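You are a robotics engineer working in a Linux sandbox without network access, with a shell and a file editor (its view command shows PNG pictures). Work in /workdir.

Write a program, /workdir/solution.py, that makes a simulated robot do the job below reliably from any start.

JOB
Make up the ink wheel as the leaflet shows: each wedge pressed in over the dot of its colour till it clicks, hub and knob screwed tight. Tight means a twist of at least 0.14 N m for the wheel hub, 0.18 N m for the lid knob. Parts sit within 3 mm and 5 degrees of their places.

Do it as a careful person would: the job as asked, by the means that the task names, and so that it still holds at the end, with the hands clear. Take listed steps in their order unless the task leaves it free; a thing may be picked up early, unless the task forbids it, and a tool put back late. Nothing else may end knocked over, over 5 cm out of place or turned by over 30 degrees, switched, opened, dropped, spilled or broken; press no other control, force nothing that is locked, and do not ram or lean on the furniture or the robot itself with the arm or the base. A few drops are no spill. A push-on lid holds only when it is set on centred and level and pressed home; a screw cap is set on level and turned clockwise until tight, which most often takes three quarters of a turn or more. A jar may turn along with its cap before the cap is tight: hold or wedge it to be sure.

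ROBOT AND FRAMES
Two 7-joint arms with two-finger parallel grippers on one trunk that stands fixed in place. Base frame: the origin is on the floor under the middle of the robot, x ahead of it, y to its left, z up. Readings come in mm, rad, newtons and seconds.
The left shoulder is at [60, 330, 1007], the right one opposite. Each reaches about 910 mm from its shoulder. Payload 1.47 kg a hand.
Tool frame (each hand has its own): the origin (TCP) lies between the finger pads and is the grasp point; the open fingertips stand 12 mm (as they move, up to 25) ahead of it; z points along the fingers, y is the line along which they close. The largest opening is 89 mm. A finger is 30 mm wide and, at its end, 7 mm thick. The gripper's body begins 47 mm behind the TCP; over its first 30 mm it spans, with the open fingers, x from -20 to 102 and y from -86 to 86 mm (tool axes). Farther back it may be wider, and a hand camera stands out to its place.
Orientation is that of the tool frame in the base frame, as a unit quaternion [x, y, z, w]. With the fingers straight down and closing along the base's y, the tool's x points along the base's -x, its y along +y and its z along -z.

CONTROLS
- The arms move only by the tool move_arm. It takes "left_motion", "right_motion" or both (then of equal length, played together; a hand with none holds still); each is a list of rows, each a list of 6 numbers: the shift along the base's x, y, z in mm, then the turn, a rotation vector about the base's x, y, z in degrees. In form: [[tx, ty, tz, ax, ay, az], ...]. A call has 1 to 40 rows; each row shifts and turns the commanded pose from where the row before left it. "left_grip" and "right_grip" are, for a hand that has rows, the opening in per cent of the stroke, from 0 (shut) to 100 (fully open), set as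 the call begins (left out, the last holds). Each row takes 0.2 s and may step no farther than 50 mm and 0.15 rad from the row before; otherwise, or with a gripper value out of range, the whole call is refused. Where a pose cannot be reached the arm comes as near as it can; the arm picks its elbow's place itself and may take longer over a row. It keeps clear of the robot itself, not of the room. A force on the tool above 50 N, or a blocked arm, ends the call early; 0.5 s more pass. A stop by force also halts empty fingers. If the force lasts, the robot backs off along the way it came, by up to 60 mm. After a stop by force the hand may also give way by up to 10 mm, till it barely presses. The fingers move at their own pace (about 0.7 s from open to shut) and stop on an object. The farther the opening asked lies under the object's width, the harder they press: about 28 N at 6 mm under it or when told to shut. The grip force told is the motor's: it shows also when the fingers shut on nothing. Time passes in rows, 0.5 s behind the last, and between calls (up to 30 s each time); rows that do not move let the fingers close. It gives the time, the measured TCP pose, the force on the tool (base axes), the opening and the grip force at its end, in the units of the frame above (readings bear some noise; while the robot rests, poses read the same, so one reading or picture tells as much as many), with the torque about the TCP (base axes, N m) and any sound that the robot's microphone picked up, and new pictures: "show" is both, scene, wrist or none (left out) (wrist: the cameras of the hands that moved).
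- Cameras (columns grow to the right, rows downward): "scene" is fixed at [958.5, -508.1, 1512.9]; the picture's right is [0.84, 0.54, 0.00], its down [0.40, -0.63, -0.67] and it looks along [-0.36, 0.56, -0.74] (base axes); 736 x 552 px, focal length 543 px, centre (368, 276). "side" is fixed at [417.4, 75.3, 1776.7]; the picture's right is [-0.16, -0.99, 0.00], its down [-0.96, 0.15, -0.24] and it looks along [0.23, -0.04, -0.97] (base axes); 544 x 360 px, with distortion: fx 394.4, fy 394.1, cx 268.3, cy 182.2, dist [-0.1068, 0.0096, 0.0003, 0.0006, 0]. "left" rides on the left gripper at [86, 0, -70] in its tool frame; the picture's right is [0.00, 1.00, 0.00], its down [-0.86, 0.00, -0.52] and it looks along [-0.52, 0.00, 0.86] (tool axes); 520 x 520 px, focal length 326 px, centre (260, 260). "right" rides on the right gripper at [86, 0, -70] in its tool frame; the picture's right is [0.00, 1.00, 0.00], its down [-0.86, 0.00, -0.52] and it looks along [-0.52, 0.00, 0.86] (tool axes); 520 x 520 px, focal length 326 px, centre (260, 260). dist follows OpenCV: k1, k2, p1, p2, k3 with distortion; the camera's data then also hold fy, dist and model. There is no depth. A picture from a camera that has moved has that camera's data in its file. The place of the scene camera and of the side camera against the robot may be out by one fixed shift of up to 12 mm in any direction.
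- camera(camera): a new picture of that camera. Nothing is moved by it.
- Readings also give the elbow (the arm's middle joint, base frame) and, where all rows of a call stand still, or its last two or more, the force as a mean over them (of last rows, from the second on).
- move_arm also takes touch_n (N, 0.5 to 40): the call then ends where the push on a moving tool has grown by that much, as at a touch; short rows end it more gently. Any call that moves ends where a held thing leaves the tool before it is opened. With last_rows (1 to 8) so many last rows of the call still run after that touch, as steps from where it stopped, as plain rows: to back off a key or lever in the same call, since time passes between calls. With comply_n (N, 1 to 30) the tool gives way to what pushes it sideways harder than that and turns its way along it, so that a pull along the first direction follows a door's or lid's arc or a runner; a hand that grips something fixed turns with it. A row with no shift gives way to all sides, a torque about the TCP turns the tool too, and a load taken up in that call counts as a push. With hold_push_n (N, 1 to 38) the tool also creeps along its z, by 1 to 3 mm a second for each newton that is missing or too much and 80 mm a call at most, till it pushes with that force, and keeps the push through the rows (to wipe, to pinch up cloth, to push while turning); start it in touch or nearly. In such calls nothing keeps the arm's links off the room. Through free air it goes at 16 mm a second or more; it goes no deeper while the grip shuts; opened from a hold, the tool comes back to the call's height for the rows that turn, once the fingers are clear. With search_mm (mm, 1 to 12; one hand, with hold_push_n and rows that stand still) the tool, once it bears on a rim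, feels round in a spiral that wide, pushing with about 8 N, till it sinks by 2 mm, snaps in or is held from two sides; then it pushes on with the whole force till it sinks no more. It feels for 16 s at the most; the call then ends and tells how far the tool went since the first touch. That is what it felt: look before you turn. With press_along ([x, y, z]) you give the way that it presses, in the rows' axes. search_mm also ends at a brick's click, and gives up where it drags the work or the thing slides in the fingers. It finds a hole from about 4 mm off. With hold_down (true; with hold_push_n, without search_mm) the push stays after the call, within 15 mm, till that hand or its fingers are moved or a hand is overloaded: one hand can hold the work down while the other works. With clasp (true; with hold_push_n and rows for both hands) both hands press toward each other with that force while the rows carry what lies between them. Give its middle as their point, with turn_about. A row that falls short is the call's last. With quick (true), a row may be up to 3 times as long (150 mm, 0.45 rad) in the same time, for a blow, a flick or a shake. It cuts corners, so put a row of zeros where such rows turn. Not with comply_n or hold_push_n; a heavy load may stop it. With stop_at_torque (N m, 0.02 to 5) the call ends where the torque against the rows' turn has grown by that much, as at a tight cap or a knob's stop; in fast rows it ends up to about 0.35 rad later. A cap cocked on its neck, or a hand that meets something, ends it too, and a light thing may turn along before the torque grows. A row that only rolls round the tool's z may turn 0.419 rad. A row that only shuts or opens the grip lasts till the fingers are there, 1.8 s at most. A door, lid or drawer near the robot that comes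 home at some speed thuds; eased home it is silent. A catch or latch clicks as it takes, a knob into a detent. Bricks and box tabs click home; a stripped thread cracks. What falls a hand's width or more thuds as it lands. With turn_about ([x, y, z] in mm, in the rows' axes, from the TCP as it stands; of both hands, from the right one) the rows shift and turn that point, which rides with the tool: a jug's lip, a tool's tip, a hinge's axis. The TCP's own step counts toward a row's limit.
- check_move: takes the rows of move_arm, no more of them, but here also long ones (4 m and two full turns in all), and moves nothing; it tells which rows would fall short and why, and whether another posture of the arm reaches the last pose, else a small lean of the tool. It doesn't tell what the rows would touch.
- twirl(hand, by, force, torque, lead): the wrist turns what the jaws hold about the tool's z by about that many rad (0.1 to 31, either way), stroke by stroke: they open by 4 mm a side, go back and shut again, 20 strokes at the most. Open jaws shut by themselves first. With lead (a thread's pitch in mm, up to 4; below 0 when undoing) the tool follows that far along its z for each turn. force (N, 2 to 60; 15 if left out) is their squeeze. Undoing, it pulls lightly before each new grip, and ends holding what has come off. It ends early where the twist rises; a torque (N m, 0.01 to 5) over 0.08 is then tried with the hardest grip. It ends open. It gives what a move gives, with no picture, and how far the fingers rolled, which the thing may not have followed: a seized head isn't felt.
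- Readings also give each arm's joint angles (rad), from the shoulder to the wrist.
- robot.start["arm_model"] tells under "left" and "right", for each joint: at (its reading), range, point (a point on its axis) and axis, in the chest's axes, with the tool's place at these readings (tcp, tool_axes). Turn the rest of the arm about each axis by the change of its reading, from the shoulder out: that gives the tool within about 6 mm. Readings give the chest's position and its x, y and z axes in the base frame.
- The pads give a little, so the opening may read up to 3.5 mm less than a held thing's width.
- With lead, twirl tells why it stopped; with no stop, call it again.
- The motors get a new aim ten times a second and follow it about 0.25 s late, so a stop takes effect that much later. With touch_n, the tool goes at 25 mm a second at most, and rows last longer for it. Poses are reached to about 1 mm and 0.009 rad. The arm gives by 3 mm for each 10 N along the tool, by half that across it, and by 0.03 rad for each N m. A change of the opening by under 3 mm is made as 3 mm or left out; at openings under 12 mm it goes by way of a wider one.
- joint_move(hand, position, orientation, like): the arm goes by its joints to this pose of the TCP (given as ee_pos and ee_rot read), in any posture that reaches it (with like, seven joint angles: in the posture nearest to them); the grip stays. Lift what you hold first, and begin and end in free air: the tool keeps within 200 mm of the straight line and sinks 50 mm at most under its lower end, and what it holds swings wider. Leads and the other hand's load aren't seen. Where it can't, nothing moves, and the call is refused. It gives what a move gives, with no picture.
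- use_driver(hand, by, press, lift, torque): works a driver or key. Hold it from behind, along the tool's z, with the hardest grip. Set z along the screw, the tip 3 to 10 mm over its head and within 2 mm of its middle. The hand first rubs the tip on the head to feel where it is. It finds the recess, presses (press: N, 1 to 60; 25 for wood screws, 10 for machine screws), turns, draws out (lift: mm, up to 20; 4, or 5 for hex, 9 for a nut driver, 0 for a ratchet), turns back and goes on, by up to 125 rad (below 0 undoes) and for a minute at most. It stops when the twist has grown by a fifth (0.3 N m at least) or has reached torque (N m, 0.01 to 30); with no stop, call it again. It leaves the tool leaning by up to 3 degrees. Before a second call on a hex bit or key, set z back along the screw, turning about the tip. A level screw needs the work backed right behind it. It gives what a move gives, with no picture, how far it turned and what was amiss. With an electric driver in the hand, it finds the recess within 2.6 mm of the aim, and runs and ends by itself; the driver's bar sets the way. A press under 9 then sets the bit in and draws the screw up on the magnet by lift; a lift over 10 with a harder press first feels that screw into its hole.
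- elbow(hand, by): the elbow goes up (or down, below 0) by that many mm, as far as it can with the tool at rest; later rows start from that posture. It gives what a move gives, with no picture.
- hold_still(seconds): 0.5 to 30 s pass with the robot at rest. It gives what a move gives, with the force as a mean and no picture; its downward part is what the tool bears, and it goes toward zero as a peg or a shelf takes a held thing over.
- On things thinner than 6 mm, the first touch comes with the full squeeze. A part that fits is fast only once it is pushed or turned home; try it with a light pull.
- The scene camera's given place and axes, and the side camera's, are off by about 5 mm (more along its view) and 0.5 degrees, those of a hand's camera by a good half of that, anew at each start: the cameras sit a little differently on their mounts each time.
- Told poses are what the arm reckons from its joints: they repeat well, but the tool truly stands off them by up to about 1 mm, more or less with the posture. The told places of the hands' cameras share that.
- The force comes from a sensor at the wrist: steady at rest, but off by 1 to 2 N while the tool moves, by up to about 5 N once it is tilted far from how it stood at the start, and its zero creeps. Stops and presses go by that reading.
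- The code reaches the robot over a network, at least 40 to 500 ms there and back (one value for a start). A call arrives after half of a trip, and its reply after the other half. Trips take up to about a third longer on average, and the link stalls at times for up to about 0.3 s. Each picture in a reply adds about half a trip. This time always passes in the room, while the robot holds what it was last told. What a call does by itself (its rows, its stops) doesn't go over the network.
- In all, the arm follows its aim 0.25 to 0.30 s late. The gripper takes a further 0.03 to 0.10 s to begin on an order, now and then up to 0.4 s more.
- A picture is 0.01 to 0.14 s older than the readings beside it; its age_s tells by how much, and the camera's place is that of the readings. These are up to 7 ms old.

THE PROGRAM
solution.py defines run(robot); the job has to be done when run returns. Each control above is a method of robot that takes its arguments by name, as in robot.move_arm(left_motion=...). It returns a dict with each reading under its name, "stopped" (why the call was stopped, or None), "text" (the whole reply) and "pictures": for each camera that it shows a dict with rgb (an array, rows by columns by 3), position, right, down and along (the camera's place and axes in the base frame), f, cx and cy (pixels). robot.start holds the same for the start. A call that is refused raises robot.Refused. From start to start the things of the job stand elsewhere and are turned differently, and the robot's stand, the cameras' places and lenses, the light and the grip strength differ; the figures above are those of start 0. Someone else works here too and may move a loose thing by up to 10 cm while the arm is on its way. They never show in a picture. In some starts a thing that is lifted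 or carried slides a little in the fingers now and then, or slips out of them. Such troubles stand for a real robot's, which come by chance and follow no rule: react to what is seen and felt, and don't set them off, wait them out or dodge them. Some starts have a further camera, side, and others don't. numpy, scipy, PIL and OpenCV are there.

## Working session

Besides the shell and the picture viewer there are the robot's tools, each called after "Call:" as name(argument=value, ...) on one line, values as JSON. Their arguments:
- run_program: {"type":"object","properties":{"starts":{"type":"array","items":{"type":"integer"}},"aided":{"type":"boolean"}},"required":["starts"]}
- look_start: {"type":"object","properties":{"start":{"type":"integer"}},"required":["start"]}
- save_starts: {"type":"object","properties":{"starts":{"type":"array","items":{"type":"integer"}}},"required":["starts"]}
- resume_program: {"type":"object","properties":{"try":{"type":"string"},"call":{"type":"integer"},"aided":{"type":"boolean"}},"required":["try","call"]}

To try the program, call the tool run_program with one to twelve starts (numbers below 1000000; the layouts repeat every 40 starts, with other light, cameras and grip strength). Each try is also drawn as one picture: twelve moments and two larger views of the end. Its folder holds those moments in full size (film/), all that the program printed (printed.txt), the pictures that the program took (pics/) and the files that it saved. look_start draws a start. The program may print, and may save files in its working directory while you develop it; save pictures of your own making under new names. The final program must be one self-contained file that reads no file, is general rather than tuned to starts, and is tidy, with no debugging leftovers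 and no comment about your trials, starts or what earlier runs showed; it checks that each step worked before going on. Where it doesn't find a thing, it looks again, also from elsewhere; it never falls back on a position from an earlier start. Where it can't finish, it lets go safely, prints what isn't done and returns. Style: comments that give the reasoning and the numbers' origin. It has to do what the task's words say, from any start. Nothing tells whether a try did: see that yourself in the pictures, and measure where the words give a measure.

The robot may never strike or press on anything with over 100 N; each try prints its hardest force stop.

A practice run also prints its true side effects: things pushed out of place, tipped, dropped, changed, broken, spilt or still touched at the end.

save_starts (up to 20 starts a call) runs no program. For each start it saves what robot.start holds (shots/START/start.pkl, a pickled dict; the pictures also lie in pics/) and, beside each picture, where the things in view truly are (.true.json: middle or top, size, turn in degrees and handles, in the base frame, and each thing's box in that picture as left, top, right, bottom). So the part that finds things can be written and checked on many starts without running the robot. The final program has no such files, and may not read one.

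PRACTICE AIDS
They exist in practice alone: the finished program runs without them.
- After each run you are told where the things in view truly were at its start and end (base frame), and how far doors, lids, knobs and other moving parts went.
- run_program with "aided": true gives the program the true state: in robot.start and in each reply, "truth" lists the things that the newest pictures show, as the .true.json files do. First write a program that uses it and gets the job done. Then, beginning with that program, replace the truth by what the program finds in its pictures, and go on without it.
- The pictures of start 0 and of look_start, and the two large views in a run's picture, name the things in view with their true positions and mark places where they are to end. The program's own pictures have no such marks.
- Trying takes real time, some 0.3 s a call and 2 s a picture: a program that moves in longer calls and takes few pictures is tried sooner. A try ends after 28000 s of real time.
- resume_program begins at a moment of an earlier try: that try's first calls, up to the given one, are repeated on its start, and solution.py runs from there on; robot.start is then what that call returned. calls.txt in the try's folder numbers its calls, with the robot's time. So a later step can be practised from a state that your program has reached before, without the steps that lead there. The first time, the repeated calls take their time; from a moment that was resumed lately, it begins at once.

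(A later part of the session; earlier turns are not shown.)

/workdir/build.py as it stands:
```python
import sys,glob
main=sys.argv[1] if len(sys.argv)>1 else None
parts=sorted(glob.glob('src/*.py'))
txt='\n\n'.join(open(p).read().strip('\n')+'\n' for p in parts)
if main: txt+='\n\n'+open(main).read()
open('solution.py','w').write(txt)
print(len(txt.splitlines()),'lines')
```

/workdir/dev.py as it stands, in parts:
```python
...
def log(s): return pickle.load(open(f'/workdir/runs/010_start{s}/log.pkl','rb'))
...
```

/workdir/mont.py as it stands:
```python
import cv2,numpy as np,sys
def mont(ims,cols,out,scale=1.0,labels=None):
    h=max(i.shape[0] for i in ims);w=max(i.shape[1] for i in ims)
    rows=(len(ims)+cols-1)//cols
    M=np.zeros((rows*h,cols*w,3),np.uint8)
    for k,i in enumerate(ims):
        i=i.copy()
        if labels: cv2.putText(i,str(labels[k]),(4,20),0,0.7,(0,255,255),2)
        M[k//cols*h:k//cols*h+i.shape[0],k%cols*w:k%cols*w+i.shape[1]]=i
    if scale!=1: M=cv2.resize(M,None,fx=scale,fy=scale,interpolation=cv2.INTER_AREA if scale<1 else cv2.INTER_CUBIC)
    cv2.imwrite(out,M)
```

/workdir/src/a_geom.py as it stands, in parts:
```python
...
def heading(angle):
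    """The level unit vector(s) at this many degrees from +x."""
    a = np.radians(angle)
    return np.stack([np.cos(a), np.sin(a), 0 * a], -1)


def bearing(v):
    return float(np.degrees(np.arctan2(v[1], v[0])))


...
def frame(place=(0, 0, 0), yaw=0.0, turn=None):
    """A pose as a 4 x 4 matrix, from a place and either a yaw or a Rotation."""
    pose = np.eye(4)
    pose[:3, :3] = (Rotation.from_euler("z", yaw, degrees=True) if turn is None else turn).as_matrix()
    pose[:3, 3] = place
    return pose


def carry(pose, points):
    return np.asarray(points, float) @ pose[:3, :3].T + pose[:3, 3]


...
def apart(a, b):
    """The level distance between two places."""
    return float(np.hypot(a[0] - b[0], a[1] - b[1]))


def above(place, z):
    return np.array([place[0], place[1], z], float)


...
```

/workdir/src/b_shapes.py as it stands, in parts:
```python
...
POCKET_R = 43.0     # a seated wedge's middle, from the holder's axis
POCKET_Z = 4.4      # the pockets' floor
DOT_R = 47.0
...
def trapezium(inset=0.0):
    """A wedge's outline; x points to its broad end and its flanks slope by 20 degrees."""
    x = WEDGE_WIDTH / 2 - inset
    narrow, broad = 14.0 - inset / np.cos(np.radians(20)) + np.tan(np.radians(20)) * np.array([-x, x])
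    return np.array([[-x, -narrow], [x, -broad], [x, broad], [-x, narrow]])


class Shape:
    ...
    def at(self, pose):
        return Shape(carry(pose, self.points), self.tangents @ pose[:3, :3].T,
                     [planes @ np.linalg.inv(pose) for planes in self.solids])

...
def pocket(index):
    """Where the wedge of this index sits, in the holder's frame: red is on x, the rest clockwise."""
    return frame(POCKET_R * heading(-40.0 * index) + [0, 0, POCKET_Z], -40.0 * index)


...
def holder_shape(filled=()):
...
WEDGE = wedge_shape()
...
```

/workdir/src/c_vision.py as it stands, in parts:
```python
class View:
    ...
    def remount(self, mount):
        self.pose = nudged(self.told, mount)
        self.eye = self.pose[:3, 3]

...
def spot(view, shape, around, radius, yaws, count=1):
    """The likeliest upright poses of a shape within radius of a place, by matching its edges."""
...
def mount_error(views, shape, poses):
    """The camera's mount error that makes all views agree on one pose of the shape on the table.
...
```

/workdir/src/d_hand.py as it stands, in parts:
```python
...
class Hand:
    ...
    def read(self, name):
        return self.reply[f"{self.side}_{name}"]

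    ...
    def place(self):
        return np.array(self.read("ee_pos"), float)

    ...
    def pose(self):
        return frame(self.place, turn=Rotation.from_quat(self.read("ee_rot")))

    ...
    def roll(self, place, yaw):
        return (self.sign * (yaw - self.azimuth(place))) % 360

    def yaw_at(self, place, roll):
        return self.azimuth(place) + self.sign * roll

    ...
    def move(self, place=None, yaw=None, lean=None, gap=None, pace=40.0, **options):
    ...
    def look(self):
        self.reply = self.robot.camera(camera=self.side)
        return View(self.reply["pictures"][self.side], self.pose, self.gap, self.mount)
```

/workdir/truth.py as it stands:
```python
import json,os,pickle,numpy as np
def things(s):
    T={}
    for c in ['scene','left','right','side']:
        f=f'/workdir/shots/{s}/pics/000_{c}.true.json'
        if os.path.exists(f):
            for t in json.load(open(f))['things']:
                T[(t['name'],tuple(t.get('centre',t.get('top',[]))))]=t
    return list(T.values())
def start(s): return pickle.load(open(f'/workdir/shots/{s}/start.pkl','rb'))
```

```bash
cd /workdir; cat > exp/e1.py <<'E'
import pickle
ANG=[90,50,10,-30,-70,-110,-150,170,130]
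def wedge_truth(t,k):
    a=ANG[k]; P=carry(frame(yaw=a),np.c_[trapezium(),np.zeros(4)]); mid=(P.max(0)+P.min(0))/2
    c=np.array(t['centre'],float)-carry(frame(yaw=t['yaw']),mid); c[2]=t['foot_top_z'][0]
    return frame(c,t['yaw']+a)
def xyw(p): return np.round(np.r_[p[:3,3],bearing(p[:,0])],2)
def extra(r): return [l for l in r['text'].split('\n') if not l.startswith(('left_','right_','chest','clock','left j','right j'))]
def run(robot):
    L,R=Hand(robot,'left'),Hand(robot,'right'); LOG=[]
    def look(tag):
        v=L.look(); LOG.append((tag,'left',L.reply['pictures']['left'],L.pose,L.gap,L.reply.get('truth'),L.mount.copy())); pickle.dump(LOG,open('log.pkl','wb')); return v
    T=robot.camera(camera='scene')['truth']
    W=[wedge_truth(t,k) for k,t in enumerate(t for t in T if t['name']=='ink wedge')]
    t=[t for t in T if t['name']=='round pad holder'][0]; H=frame(above(t['centre'],750),t['yaw']+90)
    R.move([420,-420,1000],180,[0,0,0])
    S=holder_shape(); vs=[];ps=[]
    for roll,side in((60,0),(180,45),(180,-45),(300,0)):
        yaw=L.yaw_at(H[:3,3],roll); L.move(above(H[:3,3],870)+30*heading(yaw)+side*heading(yaw+90),yaw,(0,0,0))
        v=look('cal'); p=spot(v,S,H[:3,3],20,[bearing(H[:,0])])[0]
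        p,q=fit(v,S,p,{0:2.5,1:2.5,2:8}); p,q=fit(v,S,p,{0:1,1:1,2:2,5:2}); vs.append(v); ps.append(p)
    L.mount=mount_error(vs,S,ps); print('mount',L.mount.round(2))
    for v in vs:
        v.remount(L.mount); H,q=fit(v,S,H,{0:2,1:2,5:2}); print(xyw(H),round(q,2))
    filled=[]
    for k,off in zip((2,1,0,5,4,3,8,7,6),((0,0),(0,.8),(0,1.5),(.8,0),(-1.5,0),(0,0),(0,0),(0,-2.5),(0,0))):
        P=H@pocket(k)
        side=max((90,-90),key=lambda s:min(180-abs(L.roll(p[:3,3],bearing(p[:,0])+s)-180) for p in (W[k],P)))
        yaw=bearing(W[k][:,0])+side
        L.move(above(W[k][:3,3],840)+55*heading(yaw),yaw,gap=50)
        v=look('wedge%d'%k); w,q=fit(v,WEDGE,W[k],{0:3,1:3,5:4}); yaw=bearing(w[:,0])+side
        L.move(above(w[:3,3],812),yaw); L.move(above(w[:3,3],755+35.7),pace=2)
        grip=L.pose; L.move(gap=30); L.reply=robot.hold_still(seconds=.5)
        v=look('grip'); w2,q2=fit(v,WEDGE,w,{0:1.5,1:1.5,5:2})
        print(k,'wedge',xyw(w),round(q,2),'tcp',xyw(grip),'held',xyw(np.linalg.inv(w)@w2),round(q2,2),L.gap)
        L.move(above(L.aim,830)); L.move(above(P[:3,3],825),bearing(P[:,0])+side)
        S=holder_shape(filled); v=look('hover')
        g=L.pose@np.linalg.inv(grip)@w; w3,q3=fit(v,WEDGE,g,{0:1.5,1:1.5,5:2})
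        H,q=fit(v,S,H,{0:3,1:3,5:3},WEDGE.at(g)); H2,_=fit(v,S,H,{0:1,1:1,2:1,5:1},WEDGE.at(g)); P=H@pocket(k)
        print('  holder',xyw(H),round(q,2),'z',round(H2[2,3],2),'held',xyw(np.linalg.inv(g)@w3),round(q3,2))
        tang=(np.linalg.inv(w)@grip)[1,3]
        for o in (off,(0,0)):
            tgt=carry(P,[o[0],o[1]+tang,35.7])
            L.move(tgt+[0,0,14],bearing(P[:,0])+side)
            L.reply=robot.move_arm(left_motion=[[0,0,-.8,0,0,0]]*22,touch_n=4); 
            d=np.linalg.inv(P)@L.pose
            print('  off',o,'touch',np.round(d[:3,3]-[0,tang,35.7],2),L.read('contact_force'),extra(L.reply)); L.aim[2]=L.place[2]
            if d[2,3]-35.7<4.5: break
        for n in (12,22,32):
            L.reply=robot.move_arm(left_motion=[[0,0,-.8,0,0,0]]*20,touch_n=n); d=np.linalg.inv(P)@L.pose; L.aim[2]=L.place[2]
            print('  press',n,np.round(d[:3,3]-[0,tang,35.7],2),L.read('contact_force'),extra(L.reply))
            if 'click' in L.reply['text']: break
        L.move(gap=46); L.move(above(L.aim,830),pace=10); filled.append(k)
    yaw=L.yaw_at(H[:3,3],180); L.move(above(H[:3,3],870)+30*heading(yaw),yaw,gap=88); look('end')
E
python3 build.py exp/e1.py
```

```text
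526 lines
```

Call:
run_program(starts=[1], aided=true)

```text
start 1: the program crashed; ended at 10 s after 4 calls; force stops 0; side effects: none; picture: runs/011_start1/film.png
truly, at the start (base frame, mm): round pad holder middle [615.0, -38.0, 759.0], turned -96.0 degrees; ink wedge middle [551.0, 262.0, 765.0], turned -100.0 degrees; ink wedge middle [638.0, 221.0, 765.0], turned -55.0 degrees; ink wedge middle [541.0, 137.0, 765.0], turned -10.0 degrees; ink wedge middle [648.0, 341.0, 765.0], turned 20.0 degrees; ink wedge middle [626.0, 104.0, 765.0], turned 65.0 degrees; ink wedge middle [541.0, 203.0, 765.0], turned -70.0 degrees; ink wedge middle [630.0, 282.0, 765.0], turned -40.0 degrees; ink wedge middle [555.0, 328.0, 765.0], turned 5.0 degrees; ink wedge middle [619.0, 159.0, 765.0], turned 50.0 degrees; wheel lid middle [613.0, -343.0, 773.0], turned -89.0 degrees; wheel hub middle [656.0, -219.0, 781.0], turned -59.0 degrees; lid knob middle [582.0, -166.0, 764.0], turned 79.0 degrees; ink wedge tray middle [590.0, 230.0, 755.0], turned -95.0 degrees; lid tray middle [612.0, -308.0, 755.0], turned -89.0 degrees
truly, at the end (base frame, mm): round pad holder middle [615.0, -38.0, 759.0], turned -96.0 degrees; ink wedge middle [551.0, 262.0, 765.0], turned -100.0 degrees; ink wedge middle [638.0, 221.0, 765.0], turned -55.0 degrees; ink wedge middle [541.0, 137.0, 765.0], turned -10.0 degrees; ink wedge middle [648.0, 341.0, 765.0], turned 20.0 degrees; ink wedge middle [626.0, 104.0, 765.0], turned 65.0 degrees; ink wedge middle [541.0, 203.0, 765.0], turned -70.0 degrees; ink wedge middle [630.0, 282.0, 765.0], turned -40.0 degrees; ink wedge middle [555.0, 328.0, 765.0], turned 5.0 degrees; ink wedge middle [619.0, 159.0, 765.0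], turned 50.0 degrees; wheel lid middle [613.0, -343.0, 773.0], turned -89.0 degrees; wheel hub middle [656.0, -219.0, 781.0], turned -59.0 degrees; lid knob middle [582.0, -166.0, 764.0], turned 79.0 degrees; ink wheel leaflet middle [930.0, -45.0, 943.0], turned -90.0 degrees; ink wedge tray middle [590.0, 230.0, 755.0], turned -95.0 degrees; lid tray middle [612.0, -308.0, 755.0], turned -89.0 degrees
Traceback (most recent call last):
  File "solution.py", line 492, in run
    v=look('cal'); p=spot(v,S,H[:3,3],20,[bearing(H[:,0])])[0]
  File "solution.py", line 484, in look
    v=L.look(); LOG.append((tag,'left',L.reply['pictures']['left'],L.pose,L.gap,L.reply.get('truth'),L.mount.copy())); pickle.dump(LOG,open('log.pkl','wb')); return v
  File "solution.py", line 470, in look
    return View(self.reply["pictures"][self.side], self.pose, self.gap, self.mount)
                                                   ^^^^^^^^^
  File "solution.py", line 406, in pose
    return frame(self.place, turn=Rotation.from_quat(self.read("ee_rot")))
                 ^^^^^^^^^^
  File "solution.py", line 402, in place
    return np.array(self.read("ee_pos"), float)
                    ~~~~~~~~~^^^^^^^^^^
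  File "solution.py", line 398, in read
    return self.reply[f"{self.side}_{name}"]
           ~~~~~~~~~~^^^^^^^^^^^^^^^^^^^^^^^
KeyError: 'left_ee_pos'
```

```bash
cd /workdir; python3 - <<'E'
d=open('src/d_hand.py').read()
d=d.replace('self.reply = self.robot.camera(camera=self.side)','self.reply = self.robot.move_arm(**{self.side + "_motion": [[0] * 6]}, show="wrist")')
open('src/d_hand.py','w').write(d)
E
python3 build.py exp/e1.py
```

```text
526 lines
```

Call:
run_program(starts=[1], aided=true)

```text
start 1: the program ran to its end; ended at 407 s after 179 calls; force stops 0; side effects: none; picture: runs/012_start1/film.png
truly, at the start (base frame, mm): round pad holder middle [615.0, -38.0, 759.0], turned -96.0 degrees; ink wedge middle [551.0, 262.0, 765.0], turned -100.0 degrees; ink wedge middle [638.0, 221.0, 765.0], turned -55.0 degrees; ink wedge middle [541.0, 137.0, 765.0], turned -10.0 degrees; ink wedge middle [648.0, 341.0, 765.0], turned 20.0 degrees; ink wedge middle [626.0, 104.0, 765.0], turned 65.0 degrees; ink wedge middle [541.0, 203.0, 765.0], turned -70.0 degrees; ink wedge middle [630.0, 282.0, 765.0], turned -40.0 degrees; ink wedge middle [555.0, 328.0, 765.0], turned 5.0 degrees; ink wedge middle [619.0, 159.0, 765.0], turned 50.0 degrees; wheel lid middle [613.0, -343.0, 773.0], turned -89.0 degrees; wheel hub middle [656.0, -219.0, 781.0], turned -59.0 degrees; lid knob middle [582.0, -166.0, 764.0], turned 79.0 degrees; ink wedge tray middle [590.0, 230.0, 755.0], turned -95.0 degrees; lid tray middle [612.0, -308.0, 755.0], turned -89.0 degrees
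truly, at the end (base frame, mm): round pad holder middle [638.0, -24.0, 759.0], turned -85.0 degrees; ink wedge middle [681.0, -20.0, 767.0], turned -85.0 degrees; ink wedge middle [678.0, -53.0, 767.0], turned -85.0 degrees; ink wedge middle [653.0, -66.0, 765.0], turned -85.0 degrees; ink wedge middle [614.0, -67.0, 767.0], turned -85.0 degrees; ink wedge middle [597.0, -49.0, 767.0], turned -85.0 degrees; ink wedge middle [593.0, -7.0, 765.0], turned -85.0 degrees; ink wedge middle [601.0, -5.0, 786.0], turned -86.0 degrees; ink wedge middle [597.0, 168.0, 765.0], turned -43.0 degrees; ink wedge middle [673.0, -20.0, 787.0], turned -95.0 degrees; wheel lid middle [613.0, -343.0, 773.0], turned -89.0 degrees; wheel hub middle [656.0, -219.0, 781.0], turned -59.0 degrees; lid knob middle [582.0, -166.0, 764.0], turned 79.0 degrees; ink wedge tray middle [590.0, 231.0, 755.0], turned -95.0 degrees; lid tray middle [612.0, -308.0, 755.0], turned -89.0 degrees; ink wheel leaflet middle [930.0, -45.0, 943.0], turned -90.0 degrees
09] 0.52 tcp [557.2  327.1  791.4   85.06] held [-1.39 -0.24  0.   -0.36] 0.49 37.8
resync left [635.06588256  -3.16955187 825.        ] [608.3 117.4 827.8] stopped in row 9 (left hand): the held thing left the tool; the commanded pose is now the measured one
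  holder [ 6.2431e+02 -4.5780e+01  7.5000e+02  5.4000e-01] 0.18 z 750.18 held [ 1.27 -0.46  0.    1.11] 0.11
  off (0, -2.5) touch [-0.08 -2.77  7.2 ] [-0.6, 0.7, 0.4] ["stopped in row 13 (left hand): the force on the tool changed by as much as was asked; the commanded pose now lies on the row's line, as far along as the tool got"]
  off (0, 0) touch [-0.06 -0.43  7.3 ] [0.4, 0.7, 0.6] ["stopped in row 14 (left hand): the force on the tool changed by as much as was asked; the commanded pose now lies on the row's line, as far along as the tool got"]
  press 12 [-0.69 -0.33 -4.4 ] [-2.5, 1.3, 5.7] []
  press 22 [-1.31 -5.1  -5.9 ] [-5.6, 3.6, 24.6] []
  press 32 [-4.55 -6.96 -9.4 ] [-9.3, 2.5, 38.5] []
resync left [631.98562184  -3.46522957 780.7       ] [640.7  -7.6 785. ] None
resync left [640.7  -7.6 830. ] [631.5  -3.8 794. ] None
6 wedge [636.52 285.45 755.   170.05] 0.55 tcp [636.9  285.1  791.1   80.35] held [-0.09 -0.25  0.    0.71] 0.48 37.8
  holder [625.75 -41.76 750.     4.03] 0.15 z 748.88 held [0.21 0.24 0.   0.55] 0.42
resync left [601.45558581  -6.28084258 804.1       ] [602.2  -7.5 811.3] None
  off (0, 0) touch [-0.68  0.28 21.3 ] [-0.3, 0.2, 0.4] ["stopped in row 5 (left hand): the force on the tool changed by as much as was asked; the commanded pose now lies on the row's line, as far along as the tool got"]
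resync left [601.45558581  -6.28084258 804.1       ] [601.8  -6.9 811.2] None
  off (0, 0) touch [-0.04  0.7  21.1 ] [-0.8, 0.3, 0.8] ["stopped in row 4 (left hand): the force on the tool changed by as much as was asked; the commanded pose now lies on the row's line, as far along as the tool got"]
  press 12 [ 1.12 -0.09 21.2 ] [-0.7, 0.8, 0.9] ["stopped in row 11 (left hand): the force on the tool changed by as much as was asked; the commanded pose now lies on the row's line, as far along as the tool got"]
  press 22 [-0.96 -0.85 21.2 ] [-0.9, 0.8, 1.2] ["stopped in row 20 (left hand): the force on the tool changed by as much as was asked; the commanded pose now lies on the row's line, as far along as the tool got"]
  press 32 [-4.33 -2.8  20.6 ] [-6.1, 2.7, 21.9] []
resync left [601.8  -6.9 810.7] [606.4  -7.9 810.9] None
resync left [606.4  -7.9 830. ] [602.8  -7.3 813.9] None
```

```bash
cd /workdir; sed -e 's/the force on the tool changed.*got/TOUCH/' runs/012_start1/printed.txt | head -70 | cut -c1-190
```

```text
mount [-2.24 -1.02  0.99 -0.04  0.16 -0.14]
[614.85 -37.03 750.    -6.38] 0.8
[614.85 -37.05 750.    -6.37] 0.82
[614.62 -37.11 750.    -6.39] 0.8
[614.72 -36.96 750.    -6.4 ] 0.78
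2 wedge [ 5.3934e+02  1.3452e+02  7.5500e+02 -7.0000e-02] 0.49 tcp [539.7  135.5  791.4   90.16] held [-0.31  0.6   0.   -0.49] 0.42 37.8
  holder [614.75 -36.95 750.    -6.35] 0.79 z 749.99 held [-0.54 -0.37  0.    0.58] 0.44
  off (0, 0) touch [-0.47  0.47  2.6 ] [-0.3, 0.3, 0.5] ["stopped in row 19 (left hand): TOUCH"]
  press 12 [-0.16  0.65  2.6 ] [-0.4, 0.4, 1.2] ["stopped in row 13 (left hand): TOUCH"]
  press 22 [0.81 1.69 1.2 ] [-3.7, 2.7, 18.3] ['heard: snap']
  press 32 [ 2.29  4.4  -2.9 ] [-8.8, 6.4, 34.5] []
resync left [618.46441854 -79.79803932 787.2       ] [623.8 -81.9 786.8] None
resync left [623.8 -81.9 830. ] [618.4 -79.2 803.3] None
1 wedge [631.41 222.67 755.    -5.13] 0.53 tcp [631.2  223.1  790.2   84.89] held [-0.4   0.61  0.   -0.5 ] 0.43 37.8
  holder [615.45 -35.83 750.    -6.74] 0.78 z 749.84 held [-2.34 -0.63  0.    0.8 ] 0.24
  off (0, 0.8) touch [-0.99  0.64 10.6 ] [-0.2, 0.2, 0.5] ["stopped in row 10 (left hand): TOUCH"]
  off (0, 0) touch [-0.82 -0.34 10.6 ] [-0.3, 0.1, 0.4] ["stopped in row 9 (left hand): TOUCH"]
  press 12 [-0.46 -0.54 10.6 ] [-0.1, 0.0, 0.4] ["stopped in row 12 (left hand): TOUCH"]
  press 22 [ 0.14  0.4  10.4 ] [0.4, -0.4, 1.1] ["stopped in row 20 (left hand): TOUCH"]
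  press 32 [ 1.7  0.3 10.2] [-2.1, 1.6, 13.7] []
resync left [645.212467  -66.8655864 830.       ] [644.3 -66.3 813.7] None
0 wedge [550.55 262.13 755.   -10.02] 0.56 tcp [549.8  261.2  791.9  -99.98] held [-0.78  0.18  0.   -0.28] 0.5 37.8
  holder [618.48 -37.1  750.    -6.47] 0.61 z 750.24 held [-1.22  0.07  0.   -0.39] 0.38
  off (0, 1.5) touch [-0.25  0.56 15.1 ] [-0.1, 0.1, 1.0] ["stopped in row 6 (left hand): TOUCH"]
  off (0, 0) touch [ 0.09 -0.71 15.1 ] [0.2, 0.3, 1.2] ["stopped in row 5 (left hand): TOUCH"]
  press 12 [ 0.67 -1.35 15.2 ] [0.2, 0.8, 1.3] ["stopped in row 14 (left hand): TOUCH"]
  press 22 [ 2.09 -2.4  14.7 ] [-3.8, 4.0, 20.4] []
  press 32 [ 3.69 -3.12 14.1 ] [-8.4, 6.2, 36.3] []
resync left [661.09038878 -42.98161128 804.2       ] [665.4 -46.5 803.7] None
resync left [665.4 -46.5 830. ] [660.6 -44.  798.6] None
5 wedge [ 545.22  198.51  755.   -179.92] 0.59 tcp [545.7  198.6  791.4  -90.16] held [ 0.02  0.05  0.   -0.45] 0.46 37.8
  holder [616.79 -37.88 750.    -3.43] 0.54 z 750.44 held [ 0.44  0.78  0.   -0.03] 0.4
  off (0.8, 0) touch [-0.12 -0.05  3.2 ] [-0.1, 0.3, 0.2] ["stopped in row 19 (left hand): TOUCH"]
  press 12 [-0.17 -0.18  3.2 ] [0.2, 0.3, 0.6] ["stopped in row 12 (left hand): TOUCH"]
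  press 22 [-1.08 -0.36  1.8 ] [-0.5, 0.4, 0.8] ['heard: snap', "stopped in row 20 (left hand): TOUCH"]
  press 32 [-2.49  0.12  1.5 ] [-6.4, 4.2, 23.1] []
resync left [576.63347211 -20.37997607 791.6       ] [580.  -21.8 790.9] None
resync left [580.  -21.8 830. ] [577. -20. 815.] None
4 wedge [620.74  99.19 755.    -5.05] 0.46 tcp [621.6   98.9  790.3   84.81] held [ 0.43  0.58  0.   -0.77] 0.41 37.8
  holder [618.06 -39.57 750.    -4.  ] 0.53 z 750.13 held [ 0.97 -0.93  0.   -0.22] 0.39
  off (-1.5, 0) touch [-1.75  0.89  9.8 ] [-0.1, 0.1, 0.6] ["stopped in row 11 (left hand): TOUCH"]
  off (0, 0) touch [-0.07  0.93 10.  ] [-0.1, 0.0, 0.4] ["stopped in row 9 (left hand): TOUCH"]
  press 12 [-1.21  1.67 10.1 ] [-0.3, 0.3, 1.4] ["stopped in row 13 (left hand): TOUCH"]
  press 22 [-1.14  3.01  9.5 ] [-1.5, 0.4, 1.1] ["stopped in row 20 (left hand): TOUCH"]
  press 32 [-4.77  6.33  8.7 ] [-5.9, 2.6, 20.9] []
resync left [576.67301733 -51.22567263 798.8       ] [582.9 -55.7 798.9] None
resync left [582.9 -55.7 830. ] [579.1 -53.4 813.7] None
3 wedge [642.1  346.51 755.   -10.14] 0.52 tcp [641.9  346.1  791.5   80.18] held [ 0.06  0.15  0.   -1.3 ] 0.28 37.8
  holder [622.49 -41.93 750.    -1.15] 0.25 z 750.41 held [-0.1  -1.35  0.    0.06] 0.32
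resync left [599.872542   -78.49880494 804.1       ] [600.3 -80.  807.3] None
  off (0, 0) touch [ 0.14  1.52 11.1 ] [-0.6, 0.1, 0.7] ["stopped in row 10 (left hand): TOUCH"]
  off (0, 0) touch [-0.75  0.28 11.2 ] [-0.6, 0.2, 0.9] ["stopped in row 9 (left hand): TOUCH"]
  press 12 [-1.42  0.81 10.8 ] [-0.8, 0.5, 2.1] ["stopped in row 16 (left hand): TOUCH"]
  press 22 [-2.18  2.45  9.  ] [-3.5, 4.6, 20.4] []
  press 32 [-2.16  5.51  8.2 ] [-7.0, 6.7, 38.5] []
resync left [599.872542   -78.49880494 798.3       ] [606.1 -79.8 798.8] None
resync left [606.1 -79.8 830. ] [599.8 -77.6 798.7] None
8 wedge [ 626.43  161.9   755.   -179.92] 0.49 tcp [626.   160.9  791.3   90.16] held [0.78 0.1  0.   0.1 ] 0.5 37.8
  holder [626.01 -45.2  750.    -2.16] 0.14 z 749.65 held [1.   1.85 0.   0.26] 0.44
resync left [659.35268952 -18.0347849  804.1       ] [660.1 -18.6 813. ] None
  off (0, 0) touch [-0.09 -0.52 23.4 ] [-0.1, 0.4, 1.5] ["stopped in row 5 (left hand): TOUCH"]
resync left [659.35268952 -18.0347849  804.1       ] [659.2 -18.8 812.7] None
  off (0, 0) touch [-0.63  0.41 23.  ] [0.0, 0.5, 1.6] ["stopped in row 6 (left hand): TOUCH"]
  press 12 [-1.17  0.7  23.1 ] [-0.1, 0.4, 1.2] ["stopped in row 13 (left hand): TOUCH"]
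  press 22 [-0.73 -0.53 22.  ] [-6.3, 3.7, 20.8] []
  press 32 [ 0.88 -4.82 14.7 ] [-4.1, 3.5, 30.4] []
resync left [659.2 -18.8 804.8] [662.8 -21.8 805.6] None
resync left [662.8 -21.8 830. ] [656.9 -17.7 804.7] None
7 wedge [555.83 326.6  755.   175.09] 0.52 tcp [557.2  327.1  791.4   85.06] held [-1.39 -0.24  0.   -0.36] 0.49 37.8
resync left [635.06588256  -3.16955187 825.        ] [608.3 117.4 827.8] stopped in row 9 (left hand): the held thing left the tool; the commanded pose is now the measured one
```

View /workdir/runs/012_start1/film.png

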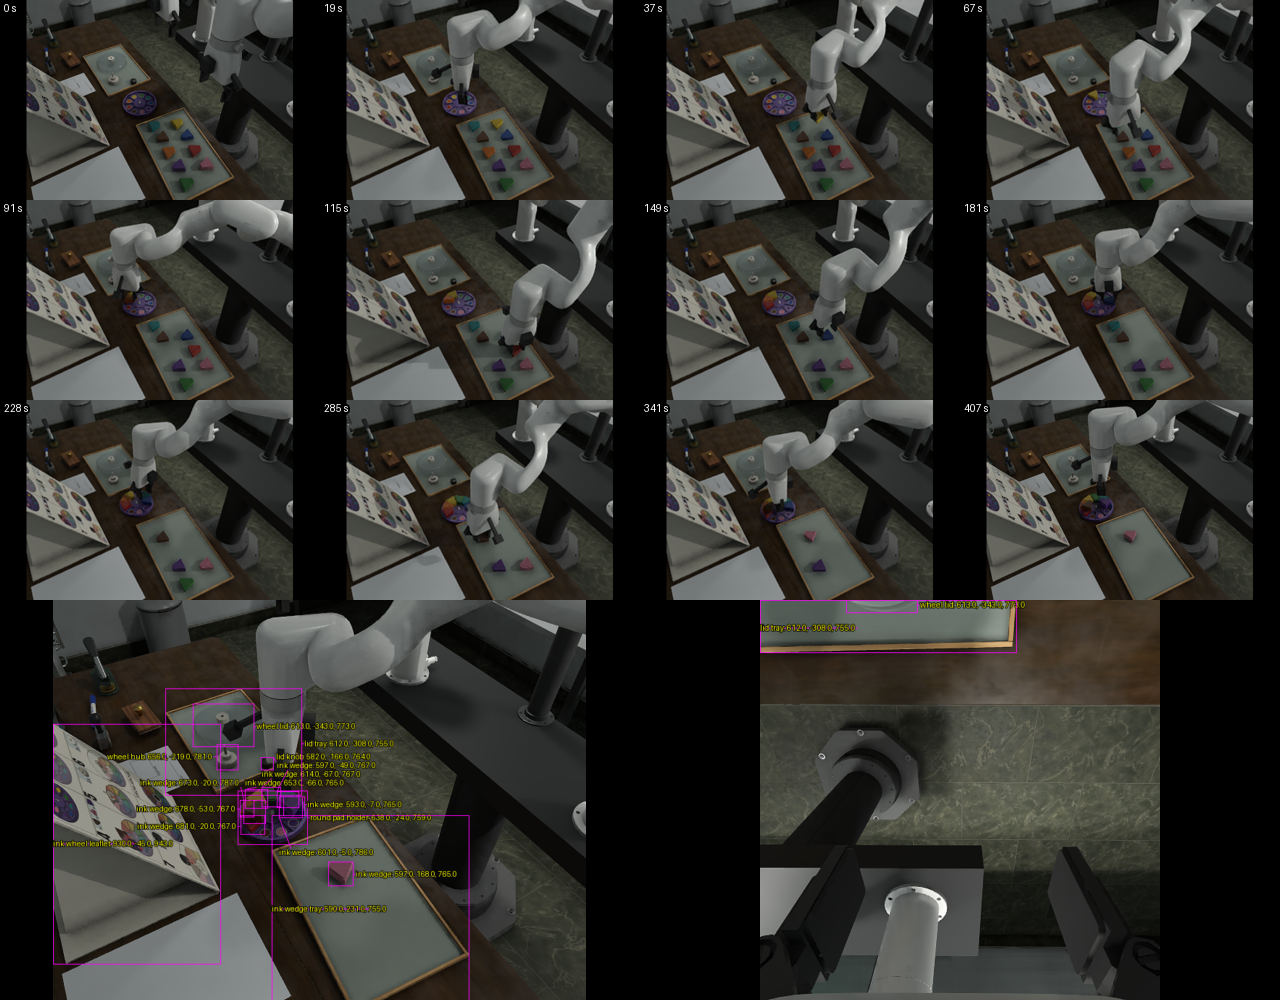

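```bash
cd /workdir
sed -i 's/^POCKET_Z = 4.4 /POCKET_Z = 4.6 /' src/b_shapes.py
python3 - <<'E'
d=open('/workdir/src/d_hand.py').read()
d+='''
    def touch(self, z, force, step=0.8):
        """Sink straight toward height z, till the push has grown by force. True at a touch."""
        while self.aim[2] > z + 0.1:
            count = int(min(40, np.ceil((self.aim[2] - z) / step)))
            self.reply = self.robot.move_arm(**{self.side + "_motion": [[0, 0, -step, 0, 0, 0]] * count}, touch_n=force)
            self.aim = self.aim - [0, 0, count * step]
            if self.reply["stopped"]:
                self.aim[2] = self.place[2]
                return True
        return False

    def home_in(self, place, yaw):
        """Come down the last 10 mm to a place slowly, and take out what the arm is off by half way."""
        self.move(place + [0, 0, 10], yaw)
        self.move(place + [0, 0, 5], pace=1)
        self.aim[:2] = self.place[:2]
        self.move(place, pace=1)
'''
open('/workdir/src/d_hand.py','w').write(d)
s=open('/workdir/exp/e1.py').read()
a=s.index("    filled=[]")
s=s[:a]+'''    k=2; S=holder_shape(); P=H@pocket(k); w=W[k]
    side=max((90,-90),key=lambda s:min(180-abs(L.roll(p[:3,3],bearing(p[:,0])+s)-180) for p in (W[k],P)))
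    for n,off in enumerate(((0,0),(0,.6),(0,-1),(0,1.5),(0,-2),(.6,0),(1,0),(1.6,0),(-.6,0),(-1,0),(-1.6,0),(0,3))):
        yaw=bearing(w[:,0])+side
        L.move(above(L.aim,840)); L.move(above(w[:3,3],840)+55*heading(yaw),yaw,gap=50)
        v=look('wedge'); w,q=fit(v,WEDGE,w,{0:2,1:2,5:4})
        if n:
            H,qh=fit(v,S,H,{0:3,1:3,5:3},WEDGE.at(w)); P=H@pocket(k)
            t=[t for t in L.reply['truth'] if t['name']=='ink wedge' and apart(t['centre'],P[:3,3])<20][0]
            print('   lies',xyw(np.linalg.inv(P)@w),round(q,2),t['foot_top_z'],t['tilt'])
        yaw=bearing(w[:,0])+side
        L.move(above(w[:3,3],815),yaw); L.home_in(above(w[:3,3],w[2,3]+35.7),yaw)
        grip=L.pose; L.move(gap=30); L.reply=robot.hold_still(seconds=.5)
        L.move(above(L.aim,825),pace=10); L.move(above(P[:3,3],825),bearing(P[:,0])+side)
        v=look('hover'); g=L.pose@np.linalg.inv(grip)@w
        H,q=fit(v,S,H,{0:3,1:3,5:3},WEDGE.at(g)); P=H@pocket(k)
        _,tang,up=(np.linalg.inv(w)@grip)[:3,3]
        L.home_in(carry(P,[off[0],off[1]+tang,up+10]),bearing(P[:,0])+side)
        d0=(np.linalg.inv(P)@L.pose)[:3,3]-[0,tang,up]
        L.touch(P[2,3]+up-2,3)
        print('off',off,'at',d0.round(2),'touch',((np.linalg.inv(P)@L.pose)[:3,3]-[0,tang,up]).round(2))
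        L.move(carry(P,[off[0],off[1]+tang,up+10]),pace=1); L.move(gap=43); L.reply=robot.hold_still(seconds=.5)
        w=P@frame([0,0,2.4])
    L.move(above(L.aim,840)); v=look('wedge'); print([(t['foot_top_z'],t['tilt']) for t in L.reply['truth'] if t['name']=='ink wedge' and apart(t['centre'],P[:3,3])<20])
'''
open('/workdir/exp/e2.py','w').write(s.replace("import pickle","import pickle\nnp.set_printoptions(suppress=True)"))
E
python3 build.py exp/e2.py
```

```text
539 lines
```

Call:
run_program(starts=[1], aided=true)

```text
start 1: the program crashed; ended at 62 s after 32 calls; force stops 0; side effects: none; picture: runs/013_start1/film.png
truly, at the start (base frame, mm): round pad holder middle [615.0, -38.0, 759.0], turned -96.0 degrees; ink wedge middle [551.0, 262.0, 765.0], turned -100.0 degrees; ink wedge middle [638.0, 221.0, 765.0], turned -55.0 degrees; ink wedge middle [541.0, 137.0, 765.0], turned -10.0 degrees; ink wedge middle [648.0, 341.0, 765.0], turned 20.0 degrees; ink wedge middle [626.0, 104.0, 765.0], turned 65.0 degrees; ink wedge middle [541.0, 203.0, 765.0], turned -70.0 degrees; ink wedge middle [630.0, 282.0, 765.0], turned -40.0 degrees; ink wedge middle [555.0, 328.0, 765.0], turned 5.0 degrees; ink wedge middle [619.0, 159.0, 765.0], turned 50.0 degrees; wheel lid middle [613.0, -343.0, 773.0], turned -89.0 degrees; wheel hub middle [656.0, -219.0, 781.0], turned -59.0 degrees; lid knob middle [582.0, -166.0, 764.0], turned 79.0 degrees; ink wedge tray middle [590.0, 230.0, 755.0], turned -95.0 degrees; lid tray middle [612.0, -308.0, 755.0], turned -89.0 degrees
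truly, at the end (base frame, mm): round pad holder middle [615.0, -38.0, 759.0], turned -96.0 degrees; ink wedge middle [551.0, 262.0, 765.0], turned -100.0 degrees; ink wedge middle [638.0, 221.0, 765.0], turned -55.0 degrees; ink wedge middle [568.0, -64.0, 772.0], turned -65.0 degrees; ink wedge middle [648.0, 341.0, 765.0], turned 20.0 degrees; ink wedge middle [626.0, 104.0, 765.0], turned 65.0 degrees; ink wedge middle [541.0, 203.0, 765.0], turned -70.0 degrees; ink wedge middle [630.0, 282.0, 765.0], turned -40.0 degrees; ink wedge middle [555.0, 328.0, 765.0], turned 5.0 degrees; ink wedge middle [619.0, 159.0, 765.0], turned 50.0 degrees; wheel lid middle [613.0, -343.0, 773.0], turned -89.0 degrees; wheel hub middle [656.0, -219.0, 781.0], turned -59.0 degrees; lid knob middle [582.0, -166.0, 764.0], turned 79.0 degrees; lid tray middle [612.0, -308.0, 755.0], turned -89.0 degrees; ink wedge tray middle [590.0, 230.0, 755.0], turned -95.0 degrees; invoice middle [855.0, -275.0, 750.0], its own corners [[746.0, -207.0, 750.0], [754.0, -355.0, 750.0], [964.0, -344.0, 750.0], [956.0, -196.0, 750.0]], 100% lying open
mount [-2.28 -0.88  0.95 -0.02  0.17 -0.07]
[614.76 -36.97 750.    -6.41] 0.8
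[614.83 -37.04 750.    -6.44] 0.82
[614.78 -36.96 750.    -6.41] 0.8
[614.75 -37.04 750.    -6.45] 0.78
resync left [617.41657386 -79.96056291 825.        ] [617.4 -79.7 825.8] stopped in row 11 (left hand): the held thing left the tool; the commanded pose is now the measured one
off (0, 0) at [ 0.54 -0.17 10.1 ] touch [-0.15 -0.03 -1.6 ]
Traceback (most recent call last):
  File "solution.py", line 524, in run
    t=[t for t in L.reply['truth'] if t['name']=='ink wedge' and apart(t['centre'],P[:3,3])<20][0]
      ~~~~~~~~~~~~~~~~~~~~~~~~~~~~~~~~~~~~~~~~~~~~~~~~~~~~~~~~~~~~~~~~~~~~~~~~~~~~~~~~~~~~~~~~~^^^
IndexError: list index out of range
```

```bash
cd /workdir; cat runs/013_start1/calls.txt | head -34 | cut -c1-100 | tail -22; ls runs/013_start1/pics runs/013_start1/film; python3 - <<'E'
exec(open('dev.py').read())
L=pickle.load(open('runs/013_start1/log.pkl','rb'))
L2=pickle.load(open('runs/012_start1/log.pkl','rb'))
print([l[0] for l in L2])
ims=[l[2]['rgb'][...,::-1] for l in L[4:]]+[L2[i][2]['rgb'][...,::-1] for i in (5,6,9,12,26)]
mont(ims,4,'v/t1.png',0.9)
E
```

```text
11 26.2 s move_arm
12 28.2 s move_arm
13 29.1 s move_arm
14 30.4 s move_arm
15 31.3 s move_arm
16 33.0 s move_arm
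17 35.0 s move_arm
18 36.7 s move_arm
19 37.9 s hold_still
20 39.4 s move_arm
21 42.5 s move_arm
22 43.5 s move_arm
23 44.6 s move_arm
24 46.4 s move_arm
25 48.3 s move_arm
26 52.1 s move_arm
27 55.3 s move_arm
28 56.5 s move_arm
29 57.7 s hold_still
30 59.5 s move_arm
31 61.3 s move_arm
32 62.2 s move_arm
runs/013_start1/film:
00_0s.png
01_0s.png
02_6s.png
03_12s.png
04_17s.png
05_24s.png
06_35s.png
07_43s.png
08_48s.png
09_55s.png
10_61s.png
11_62s.png

runs/013_start1/pics:
000_left.json
000_left.png
000_right.json
000_right.png
000_scene.json
000_scene.png
000_side.json
000_side.png
001_scene.json
001_scene.png
005_left.json
005_left.png
008_left.json
008_left.png
011_left.json
011_left.png
014_left.json
014_left.png
017_left.json
017_left.png
029_left.json
029_left.png
042_left.json
042_left.png
['cal', 'cal', 'cal', 'cal', 'wedge2', 'grip', 'hover', 'wedge1', 'grip', 'hover', 'wedge0', 'grip', 'hover', 'wedge5', 'grip', 'hover', 'wedge4', 'grip', 'hover', 'wedge3', 'grip', 'hover', 'wedge8', 'grip', 'hover', 'wedge7', 'grip', 'hover', 'wedge6', 'grip', 'hover', 'end']
```

View /workdir/v/t1.png

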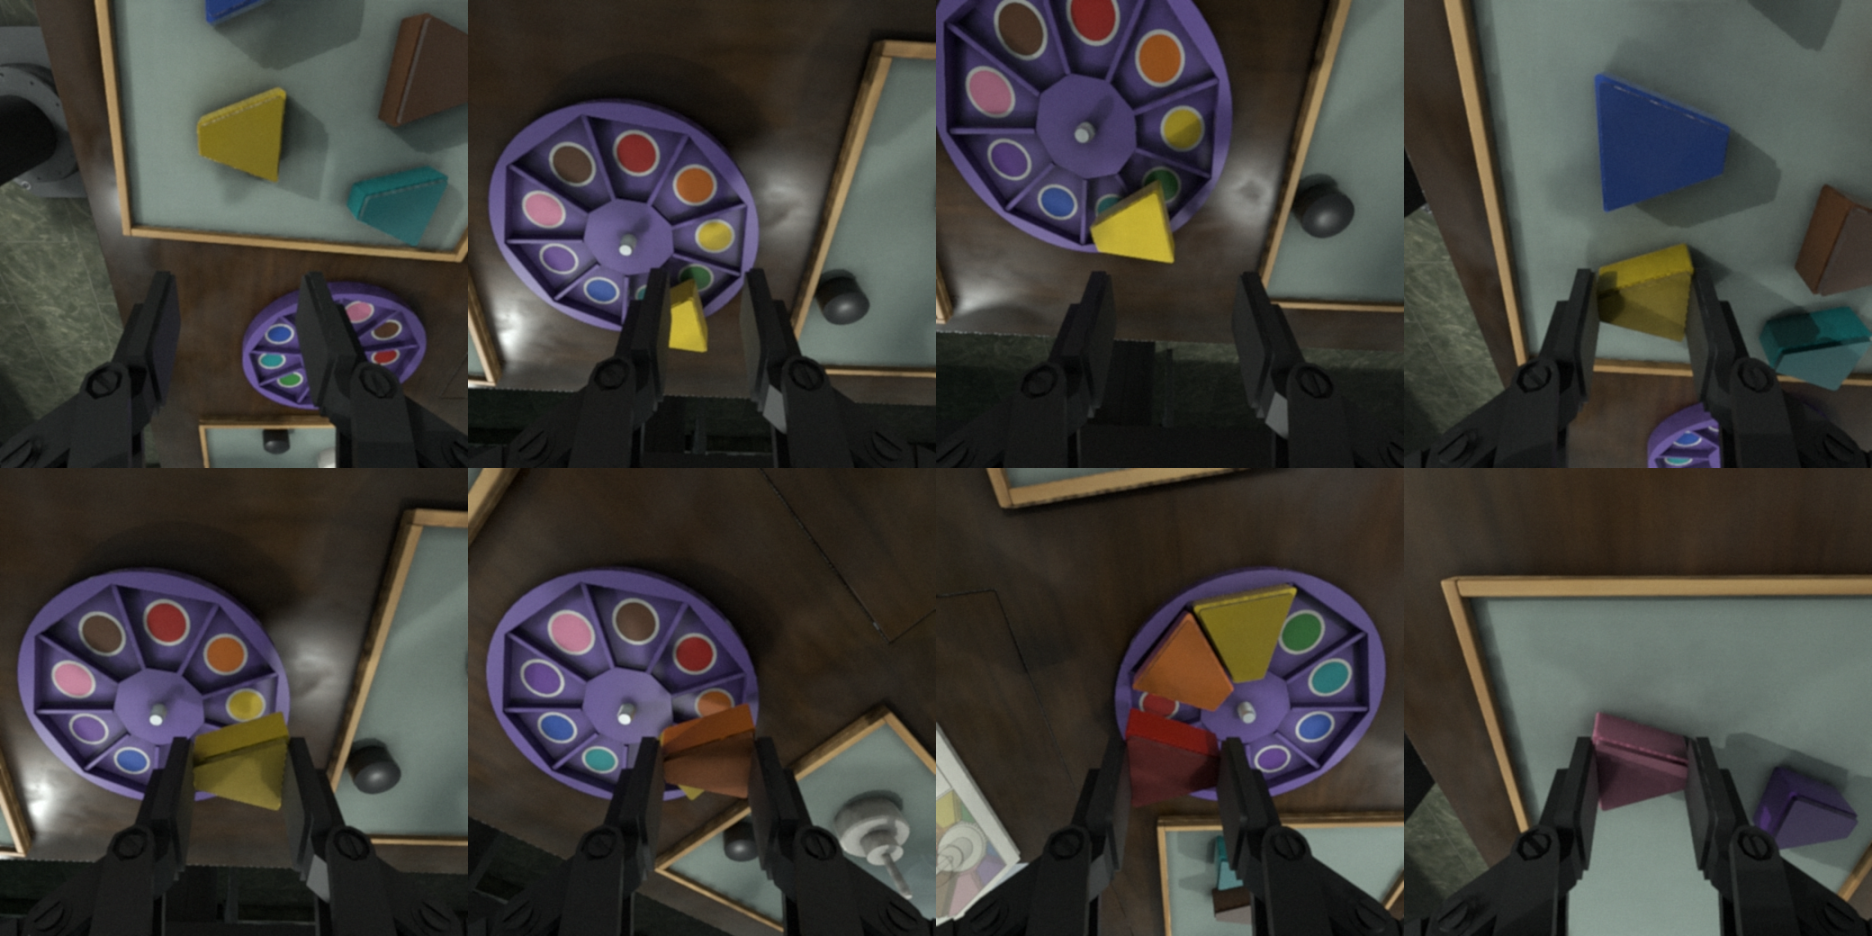

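```bash
cd /workdir; python3 - <<'E'
import truth,numpy as np
for s in range(40):
    T=truth.things(s); g=lambda n:[t for t in T if t['name']==n]
    h=g('round pad holder')[0]['centre']; a=g('ink wedge tray')[0]; b=g('lid tray')[0]
    print(s,h[:2],'dL %.0f dR %.0f'%(np.hypot(h[0]-60,h[1]-330),np.hypot(h[0]-60,h[1]+330)),'trays',a['centre'][:2],a['yaw'],b['centre'][:2],b['yaw'],'gap %.0f'%(a['centre'][1]-b['centre'][1]-330), 'far wedge %.0f'%max(np.hypot(t['centre'][0]-60,t['centre'][1]-330) for t in g('ink wedge')))
E
```

```text
0 [698.0, 12.0] dL 713 dR 724 trays [680.0, 270.0] -88.0 [634.0, -261.0] -86.0 gap 201 far wedge 694
1 [615.0, -38.0] dL 666 dR 627 trays [590.0, 230.0] -95.0 [612.0, -308.0] -89.0 gap 208 far wedge 609Traceback (most recent call last):
  File "<stdin>", line 4, in <module>
IndexError: list index out of range
```

```bash
cd /workdir; python3 - <<'E'
import truth,numpy as np
for s in range(40):
    T=truth.things(s); g=lambda n:[t for t in T if t['name']==n] or [dict(centre=[0,0],yaw=0)]
    h=g('round pad holder')[0]['centre']; a=g('ink wedge tray')[0]; b=g('lid tray')[0]
    print(s,*map(int,h[:2]),'dL %.0f dR %.0f'%(np.hypot(h[0]-60,h[1]-330),np.hypot(h[0]-60,h[1]+330)),'|',*map(int,a['centre'][:2]+[a['yaw']]),'|',*map(int,b['centre'][:2]+[b['yaw']]),'gap %.0f'%(a['centre'][1]-b['centre'][1]-330), 'far %.0f'%max(np.hypot(t['centre'][0]-60,t['centre'][1]-330) for t in g('ink wedge')))
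E
```

```text
0 698 12 dL 713 dR 724 | 680 270 -88 | 634 -261 -86 gap 201 far 694
1 615 -38 dL 666 dR 627 | 590 230 -95 | 612 -308 -89 gap 208 far 609
2 744 -14 dL 766 dR 753 | 0 0 0 | 640 -285 -87 gap -45 far 700
3 732 -63 dL 778 dR 723 | 0 0 0 | 651 -346 -94 gap 16 far 725
4 737 -137 dL 822 dR 704 | 661 157 -92 | 656 -412 -85 gap 239 far 708
5 677 -5 dL 702 dR 697 | 0 0 0 | 647 -319 -92 gap -11 far 668
6 638 -8 dL 670 dR 662 | 606 286 -98 | 602 -295 -91 gap 251 far 613
7 638 -100 dL 720 dR 622 | 654 202 -87 | 598 -370 -96 gap 242 far 693
8 674 -56 dL 725 dR 672 | 608 252 -80 | 597 -359 -91 gap 281 far 644
9 582 -100 dL 676 dR 570 | 598 204 -89 | 620 -392 -89 gap 266 far 637
10 669 2 dL 692 dR 694 | 595 303 -88 | 603 -280 -83 gap 253 far 604
11 731 -104 dL 799 dR 708 | 0 0 0 | 706 -382 -88 gap 52 far 736
12 633 -32 dL 678 dR 646 | 524 272 -90 | 561 -346 -94 gap 288 far 541
13 738 74 dL 725 dR 789 | 0 0 0 | 704 -195 -89 gap -135 far 713
14 690 95 dL 672 dR 760 | 0 0 0 | 636 -257 -87 gap -73 far 666
15 722 -61 dL 769 dR 715 | 705 232 -82 | 0 0 0 gap -98 far 738
16 594 -102 dL 687 dR 581 | 581 175 -84 | 535 -383 -86 gap 228 far 641
17 735 -17 dL 759 dR 744 | 0 0 0 | 698 -301 -93 gap -29 far 721
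18 609 -66 dL 677 dR 609 | 0 0 0 | 533 -360 -93 gap 30 far 601
19 635 -10 dL 668 dR 658 | 0 0 0 | 648 -286 -96 gap -44 far 718
20 635 -40 dL 684 dR 644 | 639 230 -88 | 594 -334 -95 gap 234 far 667
21 726 26 dL 732 dR 755 | 637 328 -95 | 659 -315 -90 gap 313 far 643
22 554 -130 dL 675 dR 533 | 524 141 -90 | 552 -424 -95 gap 235 far 599
23 684 9 dL 702 dR 710 | 635 297 -89 | 640 -307 -96 gap 274 far 643
24 551 76 dL 553 dR 637 | 562 373 -78 | 537 -235 -96 gap 278 far 577
25 691 -54 dL 739 dR 689 | 0 0 0 | 0 0 0 gap -330 far 736
26 619 3 dL 648 dR 651 | 555 285 -78 | 555 -303 -84 gap 258 far 587
27 656 -45 dL 704 dR 661 | 684 286 -86 | 630 -346 -89 gap 302 far 724
28 697 -146 dL 795 dR 663 | 670 149 -96 | 659 -418 -89 gap 237 far 713
29 699 -3 dL 721 dR 718 | 688 282 -88 | 713 -293 -87 gap 245 far 699
30 639 -73 dL 705 dR 633 | 575 271 -93 | 524 -362 -91 gap 303 far 616
31 683 41 dL 687 dR 725 | 0 0 0 | 649 -274 -88 gap -56 far 683
32 649 -60 dL 706 dR 648 | 622 231 -74 | 592 -346 -88 gap 247 far 673
33 697 51 dL 695 dR 742 | 0 0 0 | 692 -254 -88 gap -76 far 706
34 635 -73 dL 702 dR 630 | 0 0 0 | 576 -417 -91 gap 87 far 647
35 714 26 dL 721 dR 745 | 0 0 0 | 717 -262 -88 gap -68 far 740
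36 691 -43 dL 733 dR 693 | 0 0 0 | 653 -337 -84 gap 7 far 670
37 705 24 dL 714 dR 736 | 679 332 -96 | 0 0 0 gap 2 far 688
38 703 28 dL 710 dR 736 | 0 0 0 | 0 0 0 gap -330 far 690
39 714 -81 dL 772 dR 700 | 631 201 -90 | 0 0 0 gap -129 far 667
```

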